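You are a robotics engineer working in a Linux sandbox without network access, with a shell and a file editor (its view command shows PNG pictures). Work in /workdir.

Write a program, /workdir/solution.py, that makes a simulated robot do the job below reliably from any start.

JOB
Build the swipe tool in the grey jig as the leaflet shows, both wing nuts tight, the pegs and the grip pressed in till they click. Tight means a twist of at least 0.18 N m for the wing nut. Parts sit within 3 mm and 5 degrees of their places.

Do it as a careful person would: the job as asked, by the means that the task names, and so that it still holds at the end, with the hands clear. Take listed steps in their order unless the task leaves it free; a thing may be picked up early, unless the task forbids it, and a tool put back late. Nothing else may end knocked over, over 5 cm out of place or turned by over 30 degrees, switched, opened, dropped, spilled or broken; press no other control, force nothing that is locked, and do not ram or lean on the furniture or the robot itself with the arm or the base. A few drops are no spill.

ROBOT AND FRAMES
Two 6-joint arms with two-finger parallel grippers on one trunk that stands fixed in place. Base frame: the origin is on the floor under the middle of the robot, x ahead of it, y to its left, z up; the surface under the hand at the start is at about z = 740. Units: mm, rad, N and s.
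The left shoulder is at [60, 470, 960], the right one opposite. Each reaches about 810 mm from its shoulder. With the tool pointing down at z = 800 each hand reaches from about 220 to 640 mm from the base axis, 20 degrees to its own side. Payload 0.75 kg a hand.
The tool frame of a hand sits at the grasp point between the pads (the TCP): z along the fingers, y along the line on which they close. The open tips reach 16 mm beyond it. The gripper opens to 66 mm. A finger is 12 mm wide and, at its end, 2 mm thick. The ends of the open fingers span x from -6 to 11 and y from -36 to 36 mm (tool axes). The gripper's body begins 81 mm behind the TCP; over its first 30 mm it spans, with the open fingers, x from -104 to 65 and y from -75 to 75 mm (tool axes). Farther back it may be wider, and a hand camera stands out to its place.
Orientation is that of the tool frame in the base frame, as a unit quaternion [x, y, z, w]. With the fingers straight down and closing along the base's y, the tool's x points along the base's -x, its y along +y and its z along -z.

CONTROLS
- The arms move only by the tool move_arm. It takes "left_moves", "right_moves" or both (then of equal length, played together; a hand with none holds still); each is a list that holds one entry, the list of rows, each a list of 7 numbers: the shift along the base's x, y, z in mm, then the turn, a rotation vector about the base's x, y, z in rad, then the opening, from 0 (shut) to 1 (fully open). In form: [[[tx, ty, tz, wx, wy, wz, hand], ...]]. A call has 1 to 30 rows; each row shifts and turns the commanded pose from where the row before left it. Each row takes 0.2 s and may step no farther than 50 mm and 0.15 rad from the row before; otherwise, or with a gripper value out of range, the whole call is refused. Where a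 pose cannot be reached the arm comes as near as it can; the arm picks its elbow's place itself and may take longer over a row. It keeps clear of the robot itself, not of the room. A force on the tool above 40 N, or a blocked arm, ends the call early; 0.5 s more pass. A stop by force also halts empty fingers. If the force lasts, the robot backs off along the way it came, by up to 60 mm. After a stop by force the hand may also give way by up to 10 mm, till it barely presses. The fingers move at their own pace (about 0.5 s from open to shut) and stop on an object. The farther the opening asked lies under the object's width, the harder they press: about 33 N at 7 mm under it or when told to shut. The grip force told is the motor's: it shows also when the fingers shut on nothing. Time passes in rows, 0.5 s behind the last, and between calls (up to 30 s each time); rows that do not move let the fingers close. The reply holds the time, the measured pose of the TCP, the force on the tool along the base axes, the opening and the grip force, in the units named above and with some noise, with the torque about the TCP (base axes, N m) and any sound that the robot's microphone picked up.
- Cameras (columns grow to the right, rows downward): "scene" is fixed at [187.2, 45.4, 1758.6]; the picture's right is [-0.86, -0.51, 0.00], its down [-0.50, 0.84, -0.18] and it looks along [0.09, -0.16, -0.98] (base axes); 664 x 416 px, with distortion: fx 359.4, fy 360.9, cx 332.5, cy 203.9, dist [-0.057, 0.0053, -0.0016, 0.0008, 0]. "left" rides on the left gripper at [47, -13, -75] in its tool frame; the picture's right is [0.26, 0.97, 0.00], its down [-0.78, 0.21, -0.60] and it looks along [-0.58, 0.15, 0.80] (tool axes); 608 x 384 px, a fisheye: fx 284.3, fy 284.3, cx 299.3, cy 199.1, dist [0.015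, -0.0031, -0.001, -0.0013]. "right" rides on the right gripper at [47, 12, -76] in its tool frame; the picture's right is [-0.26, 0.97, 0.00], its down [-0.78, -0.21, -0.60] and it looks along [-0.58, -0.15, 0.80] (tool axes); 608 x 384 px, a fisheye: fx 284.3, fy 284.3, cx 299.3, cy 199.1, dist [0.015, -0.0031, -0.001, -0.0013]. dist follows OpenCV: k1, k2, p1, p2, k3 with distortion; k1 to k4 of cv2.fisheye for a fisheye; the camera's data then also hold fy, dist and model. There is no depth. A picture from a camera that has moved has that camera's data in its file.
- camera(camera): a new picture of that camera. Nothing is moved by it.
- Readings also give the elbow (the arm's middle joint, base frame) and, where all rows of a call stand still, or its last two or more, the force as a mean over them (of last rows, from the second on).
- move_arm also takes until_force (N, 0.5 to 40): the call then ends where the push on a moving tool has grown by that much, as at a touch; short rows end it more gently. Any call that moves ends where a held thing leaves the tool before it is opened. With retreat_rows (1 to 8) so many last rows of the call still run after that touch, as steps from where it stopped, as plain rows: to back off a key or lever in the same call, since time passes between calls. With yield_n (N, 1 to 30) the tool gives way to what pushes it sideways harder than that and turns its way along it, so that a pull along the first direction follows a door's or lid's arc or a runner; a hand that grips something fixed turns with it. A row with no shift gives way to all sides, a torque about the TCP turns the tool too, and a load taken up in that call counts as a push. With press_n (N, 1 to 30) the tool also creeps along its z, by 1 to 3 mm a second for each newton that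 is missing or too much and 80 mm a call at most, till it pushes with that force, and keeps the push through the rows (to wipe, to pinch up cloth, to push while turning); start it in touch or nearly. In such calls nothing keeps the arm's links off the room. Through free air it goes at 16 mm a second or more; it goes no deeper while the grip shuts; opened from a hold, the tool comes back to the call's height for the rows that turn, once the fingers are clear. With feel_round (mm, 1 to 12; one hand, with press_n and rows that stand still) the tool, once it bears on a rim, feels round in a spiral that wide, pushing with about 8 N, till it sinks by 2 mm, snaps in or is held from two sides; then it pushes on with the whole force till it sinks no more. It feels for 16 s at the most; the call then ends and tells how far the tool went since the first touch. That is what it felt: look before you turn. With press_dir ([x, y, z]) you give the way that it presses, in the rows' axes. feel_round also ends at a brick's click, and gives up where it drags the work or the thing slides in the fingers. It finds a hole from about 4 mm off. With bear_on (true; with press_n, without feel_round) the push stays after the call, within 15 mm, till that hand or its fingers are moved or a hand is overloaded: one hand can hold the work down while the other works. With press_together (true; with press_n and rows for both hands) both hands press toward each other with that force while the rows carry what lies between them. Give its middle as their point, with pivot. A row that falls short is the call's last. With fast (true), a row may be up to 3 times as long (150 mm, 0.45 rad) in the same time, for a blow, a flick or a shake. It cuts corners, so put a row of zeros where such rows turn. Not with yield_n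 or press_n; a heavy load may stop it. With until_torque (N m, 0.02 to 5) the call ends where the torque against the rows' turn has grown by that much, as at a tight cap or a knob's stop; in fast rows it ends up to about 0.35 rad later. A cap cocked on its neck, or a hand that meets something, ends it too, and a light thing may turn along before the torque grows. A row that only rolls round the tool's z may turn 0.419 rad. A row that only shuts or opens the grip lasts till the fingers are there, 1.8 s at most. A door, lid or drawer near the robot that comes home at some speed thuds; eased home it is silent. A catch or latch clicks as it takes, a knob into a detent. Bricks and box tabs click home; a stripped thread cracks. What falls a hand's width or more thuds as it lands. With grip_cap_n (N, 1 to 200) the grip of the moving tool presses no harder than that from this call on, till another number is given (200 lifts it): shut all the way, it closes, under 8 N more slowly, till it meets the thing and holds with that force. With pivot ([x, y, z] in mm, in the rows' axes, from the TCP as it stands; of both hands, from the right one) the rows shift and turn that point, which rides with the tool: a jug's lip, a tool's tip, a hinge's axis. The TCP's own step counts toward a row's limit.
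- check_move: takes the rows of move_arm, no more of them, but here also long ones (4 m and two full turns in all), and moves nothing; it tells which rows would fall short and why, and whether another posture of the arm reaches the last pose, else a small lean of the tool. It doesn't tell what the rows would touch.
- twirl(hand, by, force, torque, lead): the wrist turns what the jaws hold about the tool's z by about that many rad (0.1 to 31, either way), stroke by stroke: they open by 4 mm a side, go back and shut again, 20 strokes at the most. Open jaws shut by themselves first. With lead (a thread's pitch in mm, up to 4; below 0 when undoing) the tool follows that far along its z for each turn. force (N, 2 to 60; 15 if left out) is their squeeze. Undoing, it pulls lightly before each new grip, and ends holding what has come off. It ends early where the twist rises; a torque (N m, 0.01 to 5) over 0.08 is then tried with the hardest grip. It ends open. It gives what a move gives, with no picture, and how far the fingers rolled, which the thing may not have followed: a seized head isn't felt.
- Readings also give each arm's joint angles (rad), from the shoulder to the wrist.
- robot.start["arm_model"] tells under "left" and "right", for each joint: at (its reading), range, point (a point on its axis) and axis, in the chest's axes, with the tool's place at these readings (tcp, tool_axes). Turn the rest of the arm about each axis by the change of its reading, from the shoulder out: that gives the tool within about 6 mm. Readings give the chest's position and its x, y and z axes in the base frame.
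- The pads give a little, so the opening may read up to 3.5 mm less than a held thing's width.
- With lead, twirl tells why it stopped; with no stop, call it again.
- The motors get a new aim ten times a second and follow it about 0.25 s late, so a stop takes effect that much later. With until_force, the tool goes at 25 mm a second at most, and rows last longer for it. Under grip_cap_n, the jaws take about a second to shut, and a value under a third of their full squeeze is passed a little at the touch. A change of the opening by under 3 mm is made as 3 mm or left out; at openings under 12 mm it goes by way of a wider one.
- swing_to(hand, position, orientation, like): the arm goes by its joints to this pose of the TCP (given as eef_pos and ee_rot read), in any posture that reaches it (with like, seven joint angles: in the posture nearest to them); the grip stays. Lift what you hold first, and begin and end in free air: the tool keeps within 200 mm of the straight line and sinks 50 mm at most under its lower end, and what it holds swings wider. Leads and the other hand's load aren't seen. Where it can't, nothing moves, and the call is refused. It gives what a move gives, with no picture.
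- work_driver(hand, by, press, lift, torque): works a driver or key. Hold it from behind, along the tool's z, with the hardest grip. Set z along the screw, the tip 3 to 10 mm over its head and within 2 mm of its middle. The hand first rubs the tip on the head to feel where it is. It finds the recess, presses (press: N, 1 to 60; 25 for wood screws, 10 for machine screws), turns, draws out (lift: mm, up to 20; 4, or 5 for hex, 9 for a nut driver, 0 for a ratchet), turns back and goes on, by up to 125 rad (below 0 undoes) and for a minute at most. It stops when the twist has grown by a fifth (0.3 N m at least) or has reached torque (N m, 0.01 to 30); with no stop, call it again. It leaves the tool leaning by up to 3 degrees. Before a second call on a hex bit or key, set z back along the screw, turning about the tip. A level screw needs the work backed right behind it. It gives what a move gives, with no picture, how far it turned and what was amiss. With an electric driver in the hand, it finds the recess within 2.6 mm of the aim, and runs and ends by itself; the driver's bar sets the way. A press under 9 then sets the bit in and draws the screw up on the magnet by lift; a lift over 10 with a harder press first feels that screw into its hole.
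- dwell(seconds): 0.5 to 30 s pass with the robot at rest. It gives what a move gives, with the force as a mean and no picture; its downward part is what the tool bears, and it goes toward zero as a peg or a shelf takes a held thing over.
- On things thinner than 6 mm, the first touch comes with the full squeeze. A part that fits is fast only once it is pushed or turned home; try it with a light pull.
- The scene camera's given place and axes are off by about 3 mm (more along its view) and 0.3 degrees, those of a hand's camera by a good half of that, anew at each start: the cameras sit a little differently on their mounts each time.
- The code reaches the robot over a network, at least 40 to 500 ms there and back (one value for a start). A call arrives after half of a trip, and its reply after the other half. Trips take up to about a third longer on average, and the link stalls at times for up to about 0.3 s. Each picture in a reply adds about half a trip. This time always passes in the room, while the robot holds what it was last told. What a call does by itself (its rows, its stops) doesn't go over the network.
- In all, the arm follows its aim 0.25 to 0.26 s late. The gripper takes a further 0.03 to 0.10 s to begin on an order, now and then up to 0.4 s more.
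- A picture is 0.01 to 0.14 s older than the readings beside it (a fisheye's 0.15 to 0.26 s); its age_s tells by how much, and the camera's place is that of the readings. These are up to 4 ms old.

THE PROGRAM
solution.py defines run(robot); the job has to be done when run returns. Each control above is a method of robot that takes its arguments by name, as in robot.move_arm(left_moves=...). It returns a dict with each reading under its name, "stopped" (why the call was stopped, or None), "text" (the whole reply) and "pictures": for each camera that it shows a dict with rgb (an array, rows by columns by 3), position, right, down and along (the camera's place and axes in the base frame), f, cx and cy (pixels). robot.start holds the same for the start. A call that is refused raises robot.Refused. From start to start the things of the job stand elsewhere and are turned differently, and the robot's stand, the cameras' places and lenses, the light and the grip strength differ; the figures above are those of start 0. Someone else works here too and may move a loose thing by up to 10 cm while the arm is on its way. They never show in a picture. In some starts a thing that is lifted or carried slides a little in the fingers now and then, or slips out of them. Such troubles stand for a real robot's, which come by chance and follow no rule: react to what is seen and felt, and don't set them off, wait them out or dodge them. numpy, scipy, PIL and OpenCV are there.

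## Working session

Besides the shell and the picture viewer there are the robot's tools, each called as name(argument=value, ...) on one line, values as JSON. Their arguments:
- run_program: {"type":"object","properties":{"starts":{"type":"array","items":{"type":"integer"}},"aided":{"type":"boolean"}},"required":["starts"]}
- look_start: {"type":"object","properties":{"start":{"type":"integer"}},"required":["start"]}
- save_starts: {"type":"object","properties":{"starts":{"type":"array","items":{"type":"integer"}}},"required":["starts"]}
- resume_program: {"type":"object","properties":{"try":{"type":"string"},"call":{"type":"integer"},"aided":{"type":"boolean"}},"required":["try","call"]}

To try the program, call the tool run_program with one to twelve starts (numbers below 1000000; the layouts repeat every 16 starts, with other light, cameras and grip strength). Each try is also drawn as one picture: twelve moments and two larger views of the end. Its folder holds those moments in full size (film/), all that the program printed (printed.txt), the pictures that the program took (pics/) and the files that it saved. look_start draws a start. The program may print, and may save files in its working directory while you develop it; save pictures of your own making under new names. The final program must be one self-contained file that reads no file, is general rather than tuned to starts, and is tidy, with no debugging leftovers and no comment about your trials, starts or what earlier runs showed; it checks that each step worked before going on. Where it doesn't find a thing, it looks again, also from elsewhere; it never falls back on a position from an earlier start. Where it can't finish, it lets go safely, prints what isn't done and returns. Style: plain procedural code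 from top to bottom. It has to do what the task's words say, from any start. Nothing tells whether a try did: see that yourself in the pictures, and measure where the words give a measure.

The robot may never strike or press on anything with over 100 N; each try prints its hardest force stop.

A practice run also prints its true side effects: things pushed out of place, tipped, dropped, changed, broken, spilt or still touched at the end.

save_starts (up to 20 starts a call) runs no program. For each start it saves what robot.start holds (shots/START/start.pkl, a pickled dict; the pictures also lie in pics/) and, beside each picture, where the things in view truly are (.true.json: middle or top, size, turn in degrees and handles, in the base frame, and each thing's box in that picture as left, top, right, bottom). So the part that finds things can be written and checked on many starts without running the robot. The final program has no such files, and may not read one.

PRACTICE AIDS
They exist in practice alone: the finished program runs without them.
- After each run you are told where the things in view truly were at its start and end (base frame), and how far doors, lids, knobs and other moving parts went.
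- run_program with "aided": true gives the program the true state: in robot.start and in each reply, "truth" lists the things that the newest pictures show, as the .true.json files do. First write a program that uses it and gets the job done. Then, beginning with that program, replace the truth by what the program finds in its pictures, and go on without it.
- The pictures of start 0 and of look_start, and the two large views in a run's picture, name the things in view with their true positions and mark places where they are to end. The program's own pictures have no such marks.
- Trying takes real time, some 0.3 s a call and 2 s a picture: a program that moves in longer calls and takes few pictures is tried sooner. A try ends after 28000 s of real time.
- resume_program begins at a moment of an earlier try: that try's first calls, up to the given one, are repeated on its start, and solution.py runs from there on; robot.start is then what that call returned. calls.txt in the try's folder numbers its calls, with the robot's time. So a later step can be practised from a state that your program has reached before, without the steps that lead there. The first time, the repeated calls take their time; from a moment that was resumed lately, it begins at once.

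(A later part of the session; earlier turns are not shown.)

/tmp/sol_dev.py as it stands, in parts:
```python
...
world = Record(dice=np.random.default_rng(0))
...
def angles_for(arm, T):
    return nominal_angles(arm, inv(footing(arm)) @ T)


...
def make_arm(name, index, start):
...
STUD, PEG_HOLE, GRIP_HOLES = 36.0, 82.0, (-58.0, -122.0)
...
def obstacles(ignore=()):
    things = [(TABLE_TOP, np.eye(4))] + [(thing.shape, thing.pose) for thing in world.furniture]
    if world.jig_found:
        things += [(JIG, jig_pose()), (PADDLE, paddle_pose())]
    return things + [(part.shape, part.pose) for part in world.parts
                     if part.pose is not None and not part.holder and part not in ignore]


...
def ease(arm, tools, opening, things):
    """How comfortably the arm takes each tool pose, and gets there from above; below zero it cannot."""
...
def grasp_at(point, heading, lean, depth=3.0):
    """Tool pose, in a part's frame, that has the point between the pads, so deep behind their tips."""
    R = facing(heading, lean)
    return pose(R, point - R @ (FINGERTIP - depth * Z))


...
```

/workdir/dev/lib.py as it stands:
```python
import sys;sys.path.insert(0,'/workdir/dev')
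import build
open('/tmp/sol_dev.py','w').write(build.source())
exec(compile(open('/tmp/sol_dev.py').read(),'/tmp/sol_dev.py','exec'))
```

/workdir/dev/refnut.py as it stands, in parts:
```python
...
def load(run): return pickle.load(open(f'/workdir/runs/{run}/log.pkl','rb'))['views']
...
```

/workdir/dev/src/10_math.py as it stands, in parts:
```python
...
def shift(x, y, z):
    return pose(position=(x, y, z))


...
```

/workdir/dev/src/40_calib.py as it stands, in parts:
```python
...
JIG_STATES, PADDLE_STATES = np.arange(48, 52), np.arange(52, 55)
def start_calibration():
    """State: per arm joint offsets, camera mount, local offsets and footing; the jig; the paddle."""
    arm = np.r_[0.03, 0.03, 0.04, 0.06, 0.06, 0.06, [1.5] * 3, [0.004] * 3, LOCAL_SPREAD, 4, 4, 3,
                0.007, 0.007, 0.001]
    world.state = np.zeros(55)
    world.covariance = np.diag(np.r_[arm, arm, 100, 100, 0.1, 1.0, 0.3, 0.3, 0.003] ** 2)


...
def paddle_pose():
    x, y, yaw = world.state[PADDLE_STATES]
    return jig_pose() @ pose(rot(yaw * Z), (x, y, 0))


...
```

```bash
cd /workdir/dev; cat exp/e20.py; ls ../runs | tr '\n' ' '; grep -l turned ../runs/*/debug.txt
```

```text
def push(arm, force, point=FINGERTIP):
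    J = jacobian(arm, apply(tool(arm), point))
    return J.T @ np.r_[0, 0, -force, 0, 0, 0] / (np.array([95, 290, 260, 12, 12, 10]) * 1e3)
@guarded
def run(robot):
    left, right = begin(robot)
    arm = right; world.tag = 'peg'
    part_named('nut', 0).pose = paddle_pose() @ shift(0, -STUD, 18) @ spin(Z, 140)
    part = part_named('peg', 0)
    refine(part, watch(arm, apply(part.pose, (0, 0, 9)), (0, -70, 70), (15, 25, 25), 115), (1.5, 1.5, 1.5, .03, .03, .001))
    opts = [(h, l, z) for h in (0, 180) for l in range(-60, 61, 5) for z in (13, 16)]
    grasps = np.array([grasp_at((0, 0, z), h, l, 4) for h, l, z in opts])
    goals = [paddle_pose() @ shift(0, -PEG_HOLE, 1) @ spin(Z, a) for a in range(0, 360, 10)]
    s, a, b, k, arm, goal = choose([arm], part, grasps, np.array([abs(l) * .05 for h, l, s in opts]), goals, 28, 22)
    print('peg', opts[k], s, a, b); goal = inv(paddle_pose()) @ goal
    pick(arm, part, grasps[k], 28, 200)
    see_in_hand(arm, (1, 1, 1, .02, .08, .001)); sp = (.5, .5, .5, .01, .04, .001)
    at = lambda h: paddle_pose() @ raised(goal, h - 1) @ inv(part.in_hand)
    travel(arm, at(40)); see_in_hand(arm, sp)
    land(arm, at(12), part.in_hand[:3, 3], 1); see_in_hand(arm, sp); P = at(0) @ part.in_hand[:, 3]
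    world.goal = goal; checkpoint('peg_over')
    e = land(arm, at(10), apply(part.in_hand, (0, 0, -8)), 0.4); print('  over', round(e, 2), rel(part), near_truth(part.name, P))
    for n in range(8):
        r = send(arm, [raised(arm.command, -3)] * 2); see_in_hand(arm, sp); print('  down', rel(part), F(arm), said(r), near_truth(part.name, P))
        if F(arm)[2] > 22: break
    checkpoint('peg_down')
    release(arm, 24); look(arm); move(arm, raised(tool(arm), 40)); look(arm); print(near_truth(part.name, P))
    set_fingers(arm, 0, 20)
    R = facing(outward(arm, P[:3]), 15); T = pose(R, P[:3] + 32 * Z - R @ FINGERTIP)
    travel(arm, raised(T, 20)); land(arm, T, FINGERTIP, .7)
    for n in range(10):
        r = send(arm, [raised(arm.command, -3)] * 2); print('  press', apply(inv(paddle_pose()) @ tool(arm), FINGERTIP), F(arm), said(r), near_truth(part.name, P))
        if F(arm)[2] > 32: break
    move(arm, raised(tool(arm), 40)); part.pose = paddle_pose() @ raised(goal, -1); checkpoint('peg_in')
    world.tag = 'grip'; part = part_named('grip'); set_fingers(arm, 66)
    refine(part, watch(arm, apply(part.pose, (0, 0, 9)), (0, -70, 70), (15, 25, 25), 140), (2, 2, 1.5, .03, .03, .03))
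    opts = [(h, l) for h in (0, 180) for l in range(-45, 46, 5)]
    grasps = np.array([grasp_at((0, 0, 8), h, l, 4) for h, l in opts])
    goals = [paddle_pose() @ shift(-90, 0, 1) @ spin(Z, a) for a in (0, 180)]
    s, a, b, k, arm, goal = choose([arm], part, grasps, np.array([abs(l - 15) * .05 for h, l in opts]), goals, 42, 34)
    print('grip', opts[k], s, a, b); goal = inv(paddle_pose()) @ goal
    pick(arm, part, grasps[k], 42, 200)
    see_in_hand(arm, (1, 1, 1, .02, .03, .01)); sp = (.5, .5, .5, .01, .02, .005)
    travel(arm, at(40)); see_in_hand(arm, sp)
    land(arm, at(12), part.in_hand[:3, 3], 1); see_in_hand(arm, sp); P = at(0) @ part.in_hand[:, 3]
    world.goal = goal; checkpoint('grip_over')
    e = land(arm, at(10), part.in_hand[:3, 3], 0.4); print('  over', round(e, 2), rel(part), near_truth(part.name, P))
    for n in range(8):
        r = send(arm, [raised(arm.command, -3)] * 2); see_in_hand(arm, sp); print('  down', rel(part), F(arm), said(r), near_truth(part.name, P))
        if F(arm)[2] > 22: break
    checkpoint('grip_down')
    release(arm, 36); look(arm); move(arm, raised(tool(arm), 40)); look(arm); print(near_truth(part.name, P))
002_start0 003_start0 004_start15 004_start3 005_start0 006_start0 007_start0 008_start0 008_start3 009_start0 010_start0 010_start3 011_start0 012_start0 012_start3 013_start0 014_start0 015_start0 016_start0 017_start0 018_start0 019_start0 020_start0 021_start0 022_start0 023_start0 024_start15 024_start3 025_start15 025_start3 026_start16 026_start17 026_start18 026_start20 026_start21 026_start22 026_start23 026_start24 026_start25 026_start26 026_start27 026_start28 
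```

```bash
cd /workdir/runs; grep -l turned */printed.txt; tail -32 020_start0/printed.txt | cut -c1-230; echo; cat 025_start3/debug.txt 025_start3/printed.txt| grep -v refine | cut -c1-220 | tail -30
```

```text
014_start0/printed.txt
020_start0/printed.txt
021_start0/printed.txt
{'name': 'wing nut', 'centre': [446.0, -113.0, 807.0], 'size': [32.0, 14.0, 18.0], 'yaw': -47.0, 'tilt': 4, 'foot_top_z': [797.0, 818.0]}
0 heading 0 span 45 fit 23 0.21 [-0.12 -0.28 -0.18  0.01 -0.01 -4.47] z 14.82 [(28, 0.97, 1.9)] paddle [ 0.06  0.51 -0.03]
    width 0.0 [ 0.84 -0.13 27.52] torque [-0.03 -0.04  0.07] [-2.47 -2.1   3.66]
    turned 11.3 of 45 nut -47.0 [782.0, 800.0] 0 off [  3.84 -16.01  23.36] torque [ 0.08 -0.11  0.08] [ 1.2 -1.5 -7. ] 0.0 []
Traceback (most recent call last):
  File "solution.py", line 992, in run
    try: f(robot)
         ~^^^^^^^
  File "solution.py", line 1108, in run
    set_fingers(arm, 44 if heading % 180 == 0 else 28); move(arm, raised(tool(arm), 25), 13)
                                                        ~~~~^^^^^^^^^^^^^^^^^^^^^^^^^^^^^^^^
  File "solution.py", line 360, in move
    raise Failed(f"the {arm.name} arm cannot reach that far")
<run_path>.Failed: the right arm cannot reach that far


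  over 0.51 [ -0.16 -82.68   9.91  -0.17  -0.09 100.03] ([495.0, -108.0, 779.0], 0, [763.0, 795.0])
   in hand 26 0.84 [-0.   -0.04  0.02 -0.01  0.01 -0.01] [(167, 1.0, 3.8), (42, 0.81, 1.3)]
  down [  0.25 -82.22   7.66  -0.01  -0.22  99.9 ] [-10.1  -5.6   6. ] [] ([495.0, -107.0, 777.0], 0, [761.0, 792.0])
   in hand 25 0.81 [-0.06 -0.01  0.03  0.03 -0.04  0.03] [(166, 1.0, 35.2), (42, 0.79, 1.3)]
  push 4 [  0.51 -81.63   6.06  -0.17  -0.02  99.62] [-3.3 -1.6  7.2] [] ([496.0, -107.0, 775.0], 0, [760.0, 791.0])
   in hand 25 0.81 [-0.06 -0.03  0.04  0.02 -0.14  0.01] [(165, 1.0, 8.0), (42, 0.79, 0.4)]
  push 8 [  0.31 -81.96   5.01  -0.15  -0.02  99.62] [-8.7 -3.9 12.5] [] ([496.0, -107.0, 774.0], 0, [758.0, 790.0])
   in hand 26 0.84 [-0.01 -0.02  0.04 -0.04  0.01 -0.04] [(166, 1.0, 11.1), (43, 0.8, 0.4)]
  push 12 [  0.3  -81.75   3.75   0.1   -0.19  99.57] [ 1.7  0.  14.6] [] ([496.0, -107.0, 773.0], 0, [757.0, 789.0])
   in hand 24 0.77 [-0.02  0.    0.03  0.07 -0.    0.07] [(162, 1.0, 3.0), (41, 0.77, 2.6)]
  push 16 [  0.07 -81.85   1.83   0.03  -0.1   99.53] [ 0.1 -0.7 16.2] [] ([496.0, -107.0, 771.0], 0, [755.0, 787.0])
   in hand 21 0.84 [ 0.01 -0.03 -0.   -0.02 -0.04 -0.02] [(160, 1.0, 4.0), (42, 0.78, 0.7)]
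  push 20 [  0.19 -82.08  -0.22  -0.2   -0.09  99.55] [ 1.9  0.4 20.9] ['heard: snap'] ([496.0, -107.0, 769.0], 0, [753.0, 785.0])
([495.0, -107.0, 769.0], 0, [754.0, 785.0])
 plan right 2.768428452514546 True False
   hover 58 0.76 [ 0.13 -0.04  0.14 -0.27 -0.19 -0.61]
   at grasp [ 0.46 -0.66  0.18 -0.29 -0.35 -0.17]
   width 12.2 of 14
   in hand 45 0.8 [ 0.06  0.15 -1.37 -0.12 -0.28  0.3 ] []
   in hand 51 0.91 [ 0.05 -0.07  0.36  0.07 -0.42 -0.11] [(55, 0.65, 4.0)]
   in hand 50 0.91 [-0.08  0.1  -0.16  0.06  0.31 -0.1 ] [(50, 0.53, 13.2)]
  over 0.84 [ 0.97 81.52 11.37  0.07  0.29 20.01] ([497.0, 57.0, 780.0], 4, [764.0, 797.0])
   in hand 6 0.27 [-0.01  0.07 -0.01  0.01 -0.04 -0.03] []
  feel [11.46 87.61 -1.19  1.81 -5.35 21.82] [-3.32 -5.7  16.22] ['the right tool went since the first touch: [7.8, 2.8, -8.7]', 'stops so far: 1, the hardest at 40 N', 'stopped in row 3 (right hand): it sank and bears a
([501.0, 60.0, 774.0], 27, [757.0, 791.0])
== checkpoint cal call 126 t=282.2
== checkpoint peg_over0 call 174 t=386.6
== checkpoint peg_down0 call 199 t=410.2
== checkpoint peg_over1 call 226 t=465.6
== checkpoint peg_down1 call 238 t=491.4
```

```bash
cd /workdir/runs; cat 021_start0/printed.txt | cut -c1-200 | sed -n '1,12p;45,140p'
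```

```text
0 total 0 heading 0 0 span 260 fit 79 0.69 [-0.09  0.26 -0.28 -0.01  0.02  0.77] z 17.72 [(104, 1.0, 7.5), (59, 0.98, 1.6)] paddle [-0.18  0.36  0.03]
    width 30.5 [-0.68 -0.16 -0.26] torque [-0.22 -0.04  0.08] [0.23 0.18 5.63]
    turned 259.7 of 260 nut 150.0 [778.0, 796.0] 0 off [0.58 0.27 0.16] torque [ 0.05 -0.35  0.1 ] [ 5.9  4.1 -6.3] 30.5 []
1 total 260 heading 290 0 span 290 fit 54 0.56 [-0.05  0.22 -0.14 -0.01  0.01 -3.1 ] z 16.85 [(175, 1.0, 2.5), (37, 0.95, 1.0)] paddle [-0.14  0.44  0.02]
    width 11.8 [-0.76  0.13  1.4 ] torque [-0.13 -0.11  0.1 ] [ 0.08 -0.13  5.48]
    turned 290.0 of 290 nut -142.0 [776.0, 794.0] 0 off [ 0.27 -0.76 -0.93] torque [-0.08  0.21  0.01] [11.1  7.9 -5.2] 11.8 []
2 total 550 heading 250 0 span 300 fit 73 0.63 [ 0.21  0.08 -0.27 -0.    0.02  0.57] z 15.77 [(83, 1.0, 2.1), (41, 1.0, 1.3)] paddle [-0.12  0.46  0.01]
    width 11.8 [-0.77 -0.06  0.67] torque [-0.19  0.31 -0.02] [6.11 4.86 7.12]
    turned 299.9 of 300 nut -79.0 [775.0, 794.0] 0 off [ 0.74 -1.17 -0.95] torque [-0.2   0.34  0.09] [14.3 11.8 -4.4] 11.8 []
3 total 850 heading 180 0 span 300 fit 94 0.82 [ 0.06 -0.12 -0.11  0.02 -0.01  2.17] z 14.83 [(168, 1.0, 2.2), (50, 0.96, 0.0)] paddle [-0.11  0.44 -0.01]
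    width 30.5 [-0.3   0.11 -0.41] torque [-0.21 -0.13  0.05] [-0.63 -0.73  5.21]
    turned 299.9 of 300 nut -19.0 [775.0, 793.0] 0 off [ 1.07 -0.25 -0.97] torque [-0.17  0.34  0.03] [12.8 10.9 -5. ] 30.5 []
== checkpoint grip10 call 336 t=653.4
    turned 14.8 of 15 nut 87.0 [772.0, 790.0] 0 off [-0.07 -0.66 -0.13] torque [ 0.36 -0.19  0.23] [-5.1 -7.5  7.2] 30.5 []
    turned 29.9 of 30 nut 72.0 [772.0, 790.0] 0 off [-0.14 -0.43 -0.12] torque [ 0.34 -0.3   0.24] [-6.1 -8.9  6.1] 30.5 []
    turned 44.1 of 45 nut 58.0 [772.0, 790.0] 0 off [ 0.02 -0.28 -0.41] torque [ 0.19 -0.35  0.27] [-5.9 -9.3  7.4] 30.5 []
    turned 58.2 of 60 nut 44.0 [772.0, 790.0] 0 off [-0.01 -0.19 -0.39] torque [ 0.09 -0.26  0.4 ] [-8.2 -9.2  6.3] 30.5 []
    turned 74.4 of 75 nut 101.0 [772.0, 790.0] 0 off [-2.21  3.46 -3.19] torque [ 0.22 -0.29  0.17] [-7.4 -9.4  2.6] 11.5 []
    turned 89.2 of 90 nut 86.0 [772.0, 790.0] 0 off [-1.25  3.71 -3.13] torque [ 0.25 -0.39  0.17] [-10.  -10.4   4. ] 11.5 []
11 total 2198 heading 0 25 span 90 fit 19 0.19 [-0.13 -0.14 -0.06  0.   -0.01  5.85] z 10.0 [] paddle [-0.13  0.29 -0.02]
    width 11.5 [ 0.03 -0.02  0.08] torque [-0.01 -0.05 -0.01] [-0.57 -1.13  4.76]
== checkpoint grip11 call 357 t=681.9
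    turned 14.5 of 15 nut 71.0 [772.0, 790.0] 0 off [0.71 0.28 0.68] torque [-0.15  0.28  0.29] [14.3  7.5 -7.2] 11.5 []
    turned 28.9 of 30 nut 57.0 [773.0, 791.0] 1 off [0.73 0.61 1.63] torque [0.04 0.28 0.21] [12.5  9.3 -8.8] 11.5 []
    turned 43.7 of 45 nut 47.0 [773.0, 792.0] 1 off [0.42 0.34 1.98] torque [-0.06  0.3   0.24] [12.1  9.  -8.6] 11.8 []
    turned 59.0 of 60 nut 44.0 [774.0, 792.0] 1 off [1.11 0.77 2.21] torque [-0.14  0.29  0.16] [11.6  9.5 -7.6] 12.2 []
    turned 75.4 of 75 nut 44.0 [772.0, 790.0] 0 off [ 0.33 -0.44 -0.09] torque [ 0.27 -0.13 -0.09] [-5.9 -6.4  4.7] 12.0 []
    turned 89.3 of 90 nut 44.0 [772.0, 790.0] 0 off [-0.84 -0.66 -0.06] torque [ 0.41 -0.1   0.21] [-6.2 -8.9  3.8] 11.5 []
12 total 2288 heading 0 25 span 90 fit 10 0.1 [ 0.08 -0.05  0.14 -0.    0.    3.53] z 9.9 [(107, 0.93, 6.7)] paddle [-0.11  0.25 -0.06]
    width 11.8 [-0.63 -0.54 -1.35] torque [ 0.09  0.09 -0.05] [-0.43 -0.82  5.06]
== checkpoint grip12 call 377 t=702.2
    turned 13.3 of 15 nut 35.0 [772.0, 790.0] 0 off [-0.18  0.21 -0.25] torque [ 0.51 -0.08  0.39] [-5.6 -7.7  5.9] 11.8 []
    turned 27.7 of 30 nut 22.0 [772.0, 790.0] 0 off [ 0.04  0.27 -0.41] torque [0.61 0.01 0.55] [-5.9 -8.9  6.3] 12.0 []
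    turned 42.2 of 45 nut 10.0 [772.0, 790.0] 0 off [ 0.48 -0.01 -0.42] torque [ 0.5  -0.13  0.81] [-5.  -8.7  4.7] 12.5 []
    turned 56.7 of 60 nut 0.0 [772.0, 790.0] 0 off [ 0.79 -0.64 -0.39] torque [ 0.47 -0.29  0.85] [ -7.8 -12.3   5.9] 14.0 []
    turned 70.6 of 75 nut -11.0 [772.0, 790.0] 0 off [ 0.67 -0.82 -0.62] torque [ 0.44 -0.33  1.06] [-10.1 -14.4   7.9] 15.0 []
    turned 85.0 of 90 nut -17.0 [772.0, 790.0] 0 off [-1.3   0.11 -0.8 ] torque [ 0.33 -0.26  1.08] [-12.1 -15.9   8.5] 17.8 []
13 total 2373 heading 180 25 span 90 fit 19 0.19 [-0.1   0.07  0.21  0.   -0.01  3.4 ] z 9.87 [(32, 1.0, 4.4), (29, 0.97, 3.1)] paddle [-0.05  0.23 -0.04]
    width 14.8 [ 1.19 -0.53  0.23] torque [-0.42  0.16  0.86] [4.78 1.42 4.62]
== checkpoint grip13 call 399 t=732.5
    turned 10.3 of 15 nut -21.0 [773.0, 791.0] 1 off [ 1.01 -0.91  0.36] torque [-0.34  0.16  1.21] [16.3  8.3 -5.5] 18.0 []
    turned 23.9 of 30 nut -31.0 [773.0, 791.0] 1 off [ 1.46 -1.37  0.78] torque [-0.25  0.32  1.21] [15.   6.8 -6.6] 19.2 []
    turned 43.7 of 45 nut -35.0 [772.0, 790.0] 0 off [ 2.91 -4.89  0.17] torque [-0.17  0.37  0.56] [13.7  5.2 -5.4] 20.2 []
    turned 59.7 of 60 nut -35.0 [772.0, 790.0] 0 off [ 4.32 -5.32  2.68] torque [-0.09  0.47  0.22] [10.   4.1 -3.2] 17.0 []
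    turned 75.1 of 75 nut -35.0 [772.0, 790.0] 0 off [ 3.36 -5.51  2.89] torque [-0.2   0.46  0.02] [ 7.1  3.  -1.4] 17.5 []
    turned 84.4 of 90 nut -35.0 [772.0, 790.0] 0 off [-3.18 -2.09  1.51] torque [-0.04 -0.02  0.12] [-1.5  0.7  3.9] 4.2 ['stops so far: 1, the hardest at 48 N', 'stopped in row 4 (right hand): the fo
14 total 2457 heading 180 25 span 90 fit 11 0.14 [ 0.01 -0.    0.02 -0.   -0.   -1.38] z 9.66 [] paddle [-0.05  0.23 -0.04]
    width 6.0 [-3.37 -1.09  7.88] torque [-0.51  0.24 -0.13] [ -8.52 -12.51  18.51]
== checkpoint grip14 call 426 t=769.2
    turned 15.7 of 15 nut -35.0 [777.0, 796.0] 2 off [-1.49 -0.63 -0.27] torque [ 0.42 -0.08 -0.07] [-6.5 -8.6  5.3] 4.8 ['stops so far: 1, the hardest at 48 N']
    turned 29.4 of 30 nut -35.0 [772.0, 790.0] 0 off [-3.88  1.04 -1.93] torque [ 0.23 -0.16  0.17] [-0.9 -1.7 -1.6] 0.0 ['stops so far: 1, the hardest at 48 N', 'stopped in row 4 (right hand): the he
    turned 45.0 of 45 nut -35.0 [772.0, 790.0] 0 off [-3.01 -0.52 -2.78] torque [ 0.21 -0.09  0.24] [-11.1 -12.3   7.9] 0.0 ['stops so far: 1, the hardest at 48 N']
    turned 59.7 of 60 nut -35.0 [772.0, 790.0] 0 off [-4.25 -1.66 -3.16] torque [ 0.22 -0.15  0.29] [-11.5 -14.5   8. ] 0.0 ['stops so far: 1, the hardest at 48 N']
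    turned 74.5 of 75 nut -36.0 [772.0, 790.0] 0 off [-6.82 -3.14 -3.37] torque [ 0.18 -0.12  0.32] [-18.7 -19.6  12.4] 0.0 ['stops so far: 1, the hardest at 48 N']
    turned 89.4 of 90 nut -36.0 [772.0, 790.0] 0 off [-9.64 -3.37 -3.8 ] torque [-0.31  0.1   0.2 ] [-17.4 -15.1  14.8] 0.0 ['stops so far: 1, the hardest at 48 N']
15 total 2547 heading 0 25 span 90 fit 13 0.14 [ 0.07  0.16  0.04 -0.    0.   -3.1 ] z 9.44 [(44, 0.86, 7.1)] paddle [-0.05  0.25 -0.04]
    width 11.5 [-2.64  4.34 -0.74] torque [-0.09  0.19  0.19] [-0.6   0.65  3.04]
== checkpoint grip15 call 448 t=800.1
    turned 11.4 of 15 nut -37.0 [772.0, 790.0] 0 off [-0.44 -1.01 -0.73] torque [-0.22  0.07  0.94] [13.1  5.6 -4. ] 13.2 ['stops so far: 2, the hardest at 62 N']
    turned 27.9 of 30 nut -38.0 [771.0, 795.0] 10 off [0.81 2.1  3.09] torque [ 0.08 -0.31  0.45] [ 9.9  6.7 -6.2] 15.0 ['stops so far: 2, the hardest at 62 N']
    turned 44.2 of 45 nut -41.0 [770.0, 798.0] 18 off [-3.86  7.47  5.75] torque [0.01 0.35 0.19] [ 9.6  8.7 -1.3] 7.0 ['stops so far: 2, the hardest at 62 N']
    turned 59.0 of 60 nut -40.0 [770.0, 798.0] 19 off [-2.77  7.94  5.85] torque [0.05 0.16 0.1 ] [10.8 11.  -3. ] 7.0 ['stops so far: 2, the hardest at 62 N']
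    turned 74.1 of 75 nut -39.0 [770.0, 798.0] 18 off [-4.07  8.92  5.97] torque [-0.11  0.17 -0.01] [ 9.9 10.7 -4.4] 6.0 ['stops so far: 2, the hardest at 62 N']
    turned 89.6 of 90 nut -25.0 [777.0, 798.0] 6 off [-2.7   8.08  2.63] torque [-0.34  0.2   0.04] [3.7 4.  1.2] 0.0 ['stops so far: 2, the hardest at 62 N', 'stopped in row 4 (right hand): the held 
16 total 2636 heading 0 25 span 90 fit 17 0.18 [-0.09 -0.12 -0.09  0.01 -0.01 -6.36] z 9.1 [(29, 1.0, 0.1)] paddle [-0.05  0.24 -0.04]
    width 12.5 [0.48 0.5  1.99] torque [-0.11  0.06 -0.14] [-2.07 -1.5   7.99]
== checkpoint grip16 call 469 t=822.8
    turned 14.1 of 15 nut -4.0 [772.0, 798.0] 14 off [-1.6  -0.53  0.36] torque [ 0.46 -0.1   0.2 ] [-4.3 -6.2  7.6] 11.8 ['stops so far: 2, the hardest at 62 N']
    turned 28.6 of 30 nut -5.0 [772.0, 798.0] 14 off [-2.57  0.22 -0.25] torque [ 0.31 -0.08  0.25] [-5.4 -7.4  8.3] 12.5 ['stops so far: 2, the hardest at 62 N']
    turned 43.6 of 45 nut -5.0 [772.0, 798.0] 13 off [-1.72  0.48 -0.29] torque [ 0.06 -0.24  0.23] [-3.5 -5.7  6.1] 12.2 ['stops so far: 2, the hardest at 62 N']
    turned 57.2 of 60 nut -5.0 [772.0, 798.0] 13 off [-1.15  0.57 -0.35] torque [-0.06 -0.23  0.48] [-5.1 -8.   6.1] 12.2 ['stops so far: 2, the hardest at 62 N']
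    turned 71.5 of 75 nut -15.0 [773.0, 798.0] 13 off [-0.73  0.25 -0.23] torque [-0.04 -0.14  0.63] [ -6.2 -10.7   7. ] 12.8 ['stops so far: 2, the hardest at 62 N']
    turned 84.0 of 90 nut -23.0 [772.0, 798.0] 13 off [-0.58  0.72  0.07] torque [ 0.57 -0.18  1.22] [-10.5 -12.8   9.3] 13.8 ['stops so far: 2, the hardest at 62 N']
17 total 2720 heading 180 25 span 90 fit 19 0.21 [ 0.1   0.2  -0.12 -0.01  0.01 -6.63] z 8.74 [(35, 0.8, 1.7)] paddle [-0.05  0.25 -0.04]
    width 14.0 [-7.31  8.57  1.3 ] torque [-0.07 -0.13  0.16] [-0.45  0.9   6.73]
== checkpoint grip17 call 491 t=853.3
    turned 13.7 of 15 nut -22.0 [772.0, 798.0] 14 off [-5.79  2.15  2.03] torque [-0.23  0.32  0.31] [7.9 3.6 0.7] 5.8 ['stops so far: 2, the hardest at 62 N']
    turned 28.1 of 30 nut -21.0 [773.0, 798.0] 12 off [-7.58  3.91  1.96] torque [-0.29  0.61  0.55] [ 9.2  4.8 -4.6] 5.2 ['stops so far: 2, the hardest at 62 N']
    turned 43.4 of 45 nut -20.0 [773.0, 798.0] 12 off [-7.94  7.74  5.49] torque [ 0.09 -0.26 -0.14] [-5.  -3.5  0. ] 0.0 ['stops so far: 2, the hardest at 62 N', 'stopped in row 4 (right hand): the h
    turned 59.6 of 60 nut -20.0 [773.0, 798.0] 12 off [0.35 5.01 2.7 ] torque [ 0.14 -0.09 -0.11] [ 7.   6.2 -6.2] 0.0 ['stops so far: 2, the hardest at 62 N']
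    turned 74.7 of 75 nut -20.0 [773.0, 798.0] 12 off [1.35 3.11 1.51] torque [-0.15  0.29  0.01] [11.2  8.3 -5.2] 0.0 ['stops so far: 2, the hardest at 62 N']
    turned 89.4 of 90 nut -20.0 [773.0, 798.0] 12 off [2.11 2.09 0.21] torque [ 0.24 -0.11  0.03] [-6.7 -6.5  5.5] 0.0 ['stops so far: 2, the hardest at 62 N']
18 total 2810 heading 180 25 span 90 fit 8 0.09 [-0.12 -0.11  0.12  0.   -0.01  2.5 ] z 8.61 [] paddle [-0.05  0.25 -0.04]
    width 12.5 [0.27 1.14 2.28] torque [ 0.31 -0.02 -0.36] [-5.15 -4.69  8.96]
== checkpoint grip18 call 513 t=877.5
    turned 14.4 of 15 nut -4.0 [774.0, 798.0] 11 off [-0.79 -0.47 -0.06] torque [ 0.36 -0.02  0.24] [-6.6 -9.2  8.7] 12.0 ['stops so far: 2, the hardest at 62 N']
    turned 29.1 of 30 nut -4.0 [774.0, 798.0] 11 off [-0.6  -0.66 -0.17] torque [ 0.25 -0.08  0.23] [-3.8 -8.5  6.6] 12.5 ['stops so far: 2, the hardest at 62 N']
    turned 43.8 of 45 nut -4.0 [774.0, 798.0] 11 off [ 0.33 -1.2  -0.16] torque [ 0.09 -0.1   0.15] [-5.2 -8.   6.4] 12.5 ['stops so far: 2, the hardest at 62 N']
    turned 57.2 of 60 nut -5.0 [774.0, 798.0] 11 off [ 0.02 -1.35 -0.3 ] torque [-0.12 -0.04  0.52] [-5.1 -8.5  8.6] 12.0 ['stops so far: 2, the hardest at 62 N']
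    turned 71.8 of 75 nut -18.0 [774.0, 798.0] 11 off [-0.68 -1.66  0.16] torque [-0.01 -0.03  0.67] [ -9.3 -12.2   7.6] 12.5 ['stops so far: 2, the hardest at 62 N']
    turned 84.7 of 90 nut -22.0 [773.0, 798.0] 11 off [-1.08 -0.21  0.29] torque [ 0.28 -0.18  1.16] [-12.6 -16.8   8.5] 14.5 ['stops so far: 2, the hardest at 62 N']
19 total 2894 heading 0 25 span 90 fit 22 0.24 [-0.1  -0.22 -0.12  0.01 -0.   -3.86] z 8.26 [(39, 0.8, 1.7)] paddle [-0.05  0.25 -0.05]
    width 14.5 [-7.66  7.3   1.99] torque [ 0.08 -0.1  -0.21] [-7.4  -3.67  8.9 ]
== checkpoint grip19 call 536 t=909.5
    turned 13.3 of 15 nut -22.0 [773.0, 798.0] 12 off [-1.67  0.8   0.54] torque [-0.12  0.08  0.51] [11.2  5.6 -2.1] 15.0 ['stops so far: 2, the hardest at 62 N']
    turned 28.5 of 30 nut -21.0 [773.0, 798.0] 13 off [-7.24  4.49  1.73] torque [-0.17  0.5   0.43] [8.1 5.4 0. ] 5.2 ['stops so far: 2, the hardest at 62 N']
    turned 43.8 of 45 nut -20.0 [773.0, 798.0] 13 off [-7.55 10.19  4.92] torque [-0.14  0.11  0.12] [ 2.8  2.2 -0.3] 0.0 ['stops so far: 2, the hardest at 62 N', 'stopped in row 4 (right hand): the h
    turned 59.4 of 60 nut -20.0 [773.0, 798.0] 13 off [-5.22  9.85  2.24] torque [-0.05  0.34  0.  ] [ 8.7  9.8 -3.6] 0.0 ['stops so far: 2, the hardest at 62 N']
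    turned 74.6 of 75 nut -20.0 [773.0, 798.0] 13 off [-1.7   5.73  2.8 ] torque [ 0.1  -0.04 -0.12] [ 7.3  8.  -5.7] 0.0 ['stops so far: 2, the hardest at 62 N']
    turned 89.2 of 90 nut -20.0 [773.0, 798.0] 13 off [-1.41  5.35  1.59] torque [ 0.24 -0.18 -0.02] [-3.7 -2.7  6.9] 0.0 ['stops so far: 2, the hardest at 62 N']
{'name': 'wing nut', 'centre': [442.0, -111.0, 788.0], 'size': [32.0, 14.0, 18.0], 'yaw': -24.0, 'tilt': 0, 'foot_top_z': [779.0, 797.0]} 837.9039816856384
   truth clamp bar [-4.5  0.  16. ] -87.0 0 {'foot_top_z': [773.0, 779.0]}
   truth swipe paddle [-72.5  -4.   15. ] -87.0 0 {'foot_top_z': [759.0, 792.0]}
```

```bash
cd /workdir/dev; cat > /tmp/t1.py <<'E'
exec(open('/workdir/dev/lib.py').read())
s=pickle.load(open('/workdir/shots/0/start.pkl','rb')); start_calibration()
world.arms=[make_arm(a,i,s) for i,a in enumerate(('left','right'))]; world.jig_found=True; world.parts=[]; world.furniture=[]
H=np.arange(0,-360,-5)
for head in ((445,-75),(495,75),(595,-75),(495,-25),(545,-75),(495,-125),(545,25),(595,25)):
    world.state[JIG_STATES]=*head,761,0
    for sgn in (-1,1):
        out=[]
        for arm in world.arms:
            for lean in (0,10,20,30,40):
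                T=paddle_pose()@shift(0,sgn*STUD,11)@np.array([grasp_at((0,0,12),h,lean,7.5) for h in H])
                ok=(ease(arm,T,44,obstacles())>1); a=angles_for(arm,T); go=ok&np.roll(ok,-1)&(abs(a-np.roll(a,-1,0)).max(1)<.3)
                span=np.array([np.r_[np.roll(go,-k),False].argmin() for k in range(72)])*5
                if span.max(): out.append(f'{arm.name[0]}{lean}:{H[span.argmax()]}/{span.max()}')
        print(head,sgn,' '.join(out))
E
python3 /tmp/t1.py
```

```text
(445, -75) -1 l40:-25/60 r0:-155/325 r10:-155/325 r20:-155/320 r30:-190/255 r40:-205/95
(445, -75) 1 l20:-5/95 l30:-355/115 l40:-60/55 r0:-150/325 r10:-195/235 r20:-210/200 r30:-220/185 r40:-225/70
(495, 75) -1 l10:-350/110 l20:-335/140 l30:-330/150 l40:-55/60 r30:-275/75 r40:-265/90
(495, 75) 1 l0:-235/325 l10:-240/320 l20:-285/225 l30:-300/200 l40:-60/75
(595, -75) -1 r20:-285/80 r30:-270/110 r40:-330/55
(595, -75) 1 r30:-300/40 r40:-285/75
(495, -25) -1 l30:-30/40 l40:-15/75 r0:-85/35 r10:-235/165 r20:-235/165 r30:-235/165 r40:-330/65
(495, -25) 1 l20:-355/105 l30:-345/125 l40:-55/55 r20:-280/65 r30:-260/105 r40:-255/55
(545, -75) -1 r10:-250/145 r20:-245/155 r30:-245/155 r40:-245/65
(545, -75) 1 l40:-20/55 r20:-285/65 r30:-265/105 r40:-260/55
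(495, -125) -1 r0:-160/325 r10:-165/320 r20:-170/305 r30:-205/240 r40:-215/90
(495, -125) 1 l40:-30/45 r0:-155/325 r10:-200/235 r20:-220/200 r30:-225/185 r40:-230/70
(545, 25) -1 l30:-20/50 l40:-5/80 r30:-280/75 r40:-270/95
(545, 25) 1 l20:-350/100 l30:-340/120 l40:-45/60 r40:-305/15
(595, 25) -1 l40:-35/15 r40:-295/50
(595, 25) 1 l30:-5/65 l40:-355/85
```

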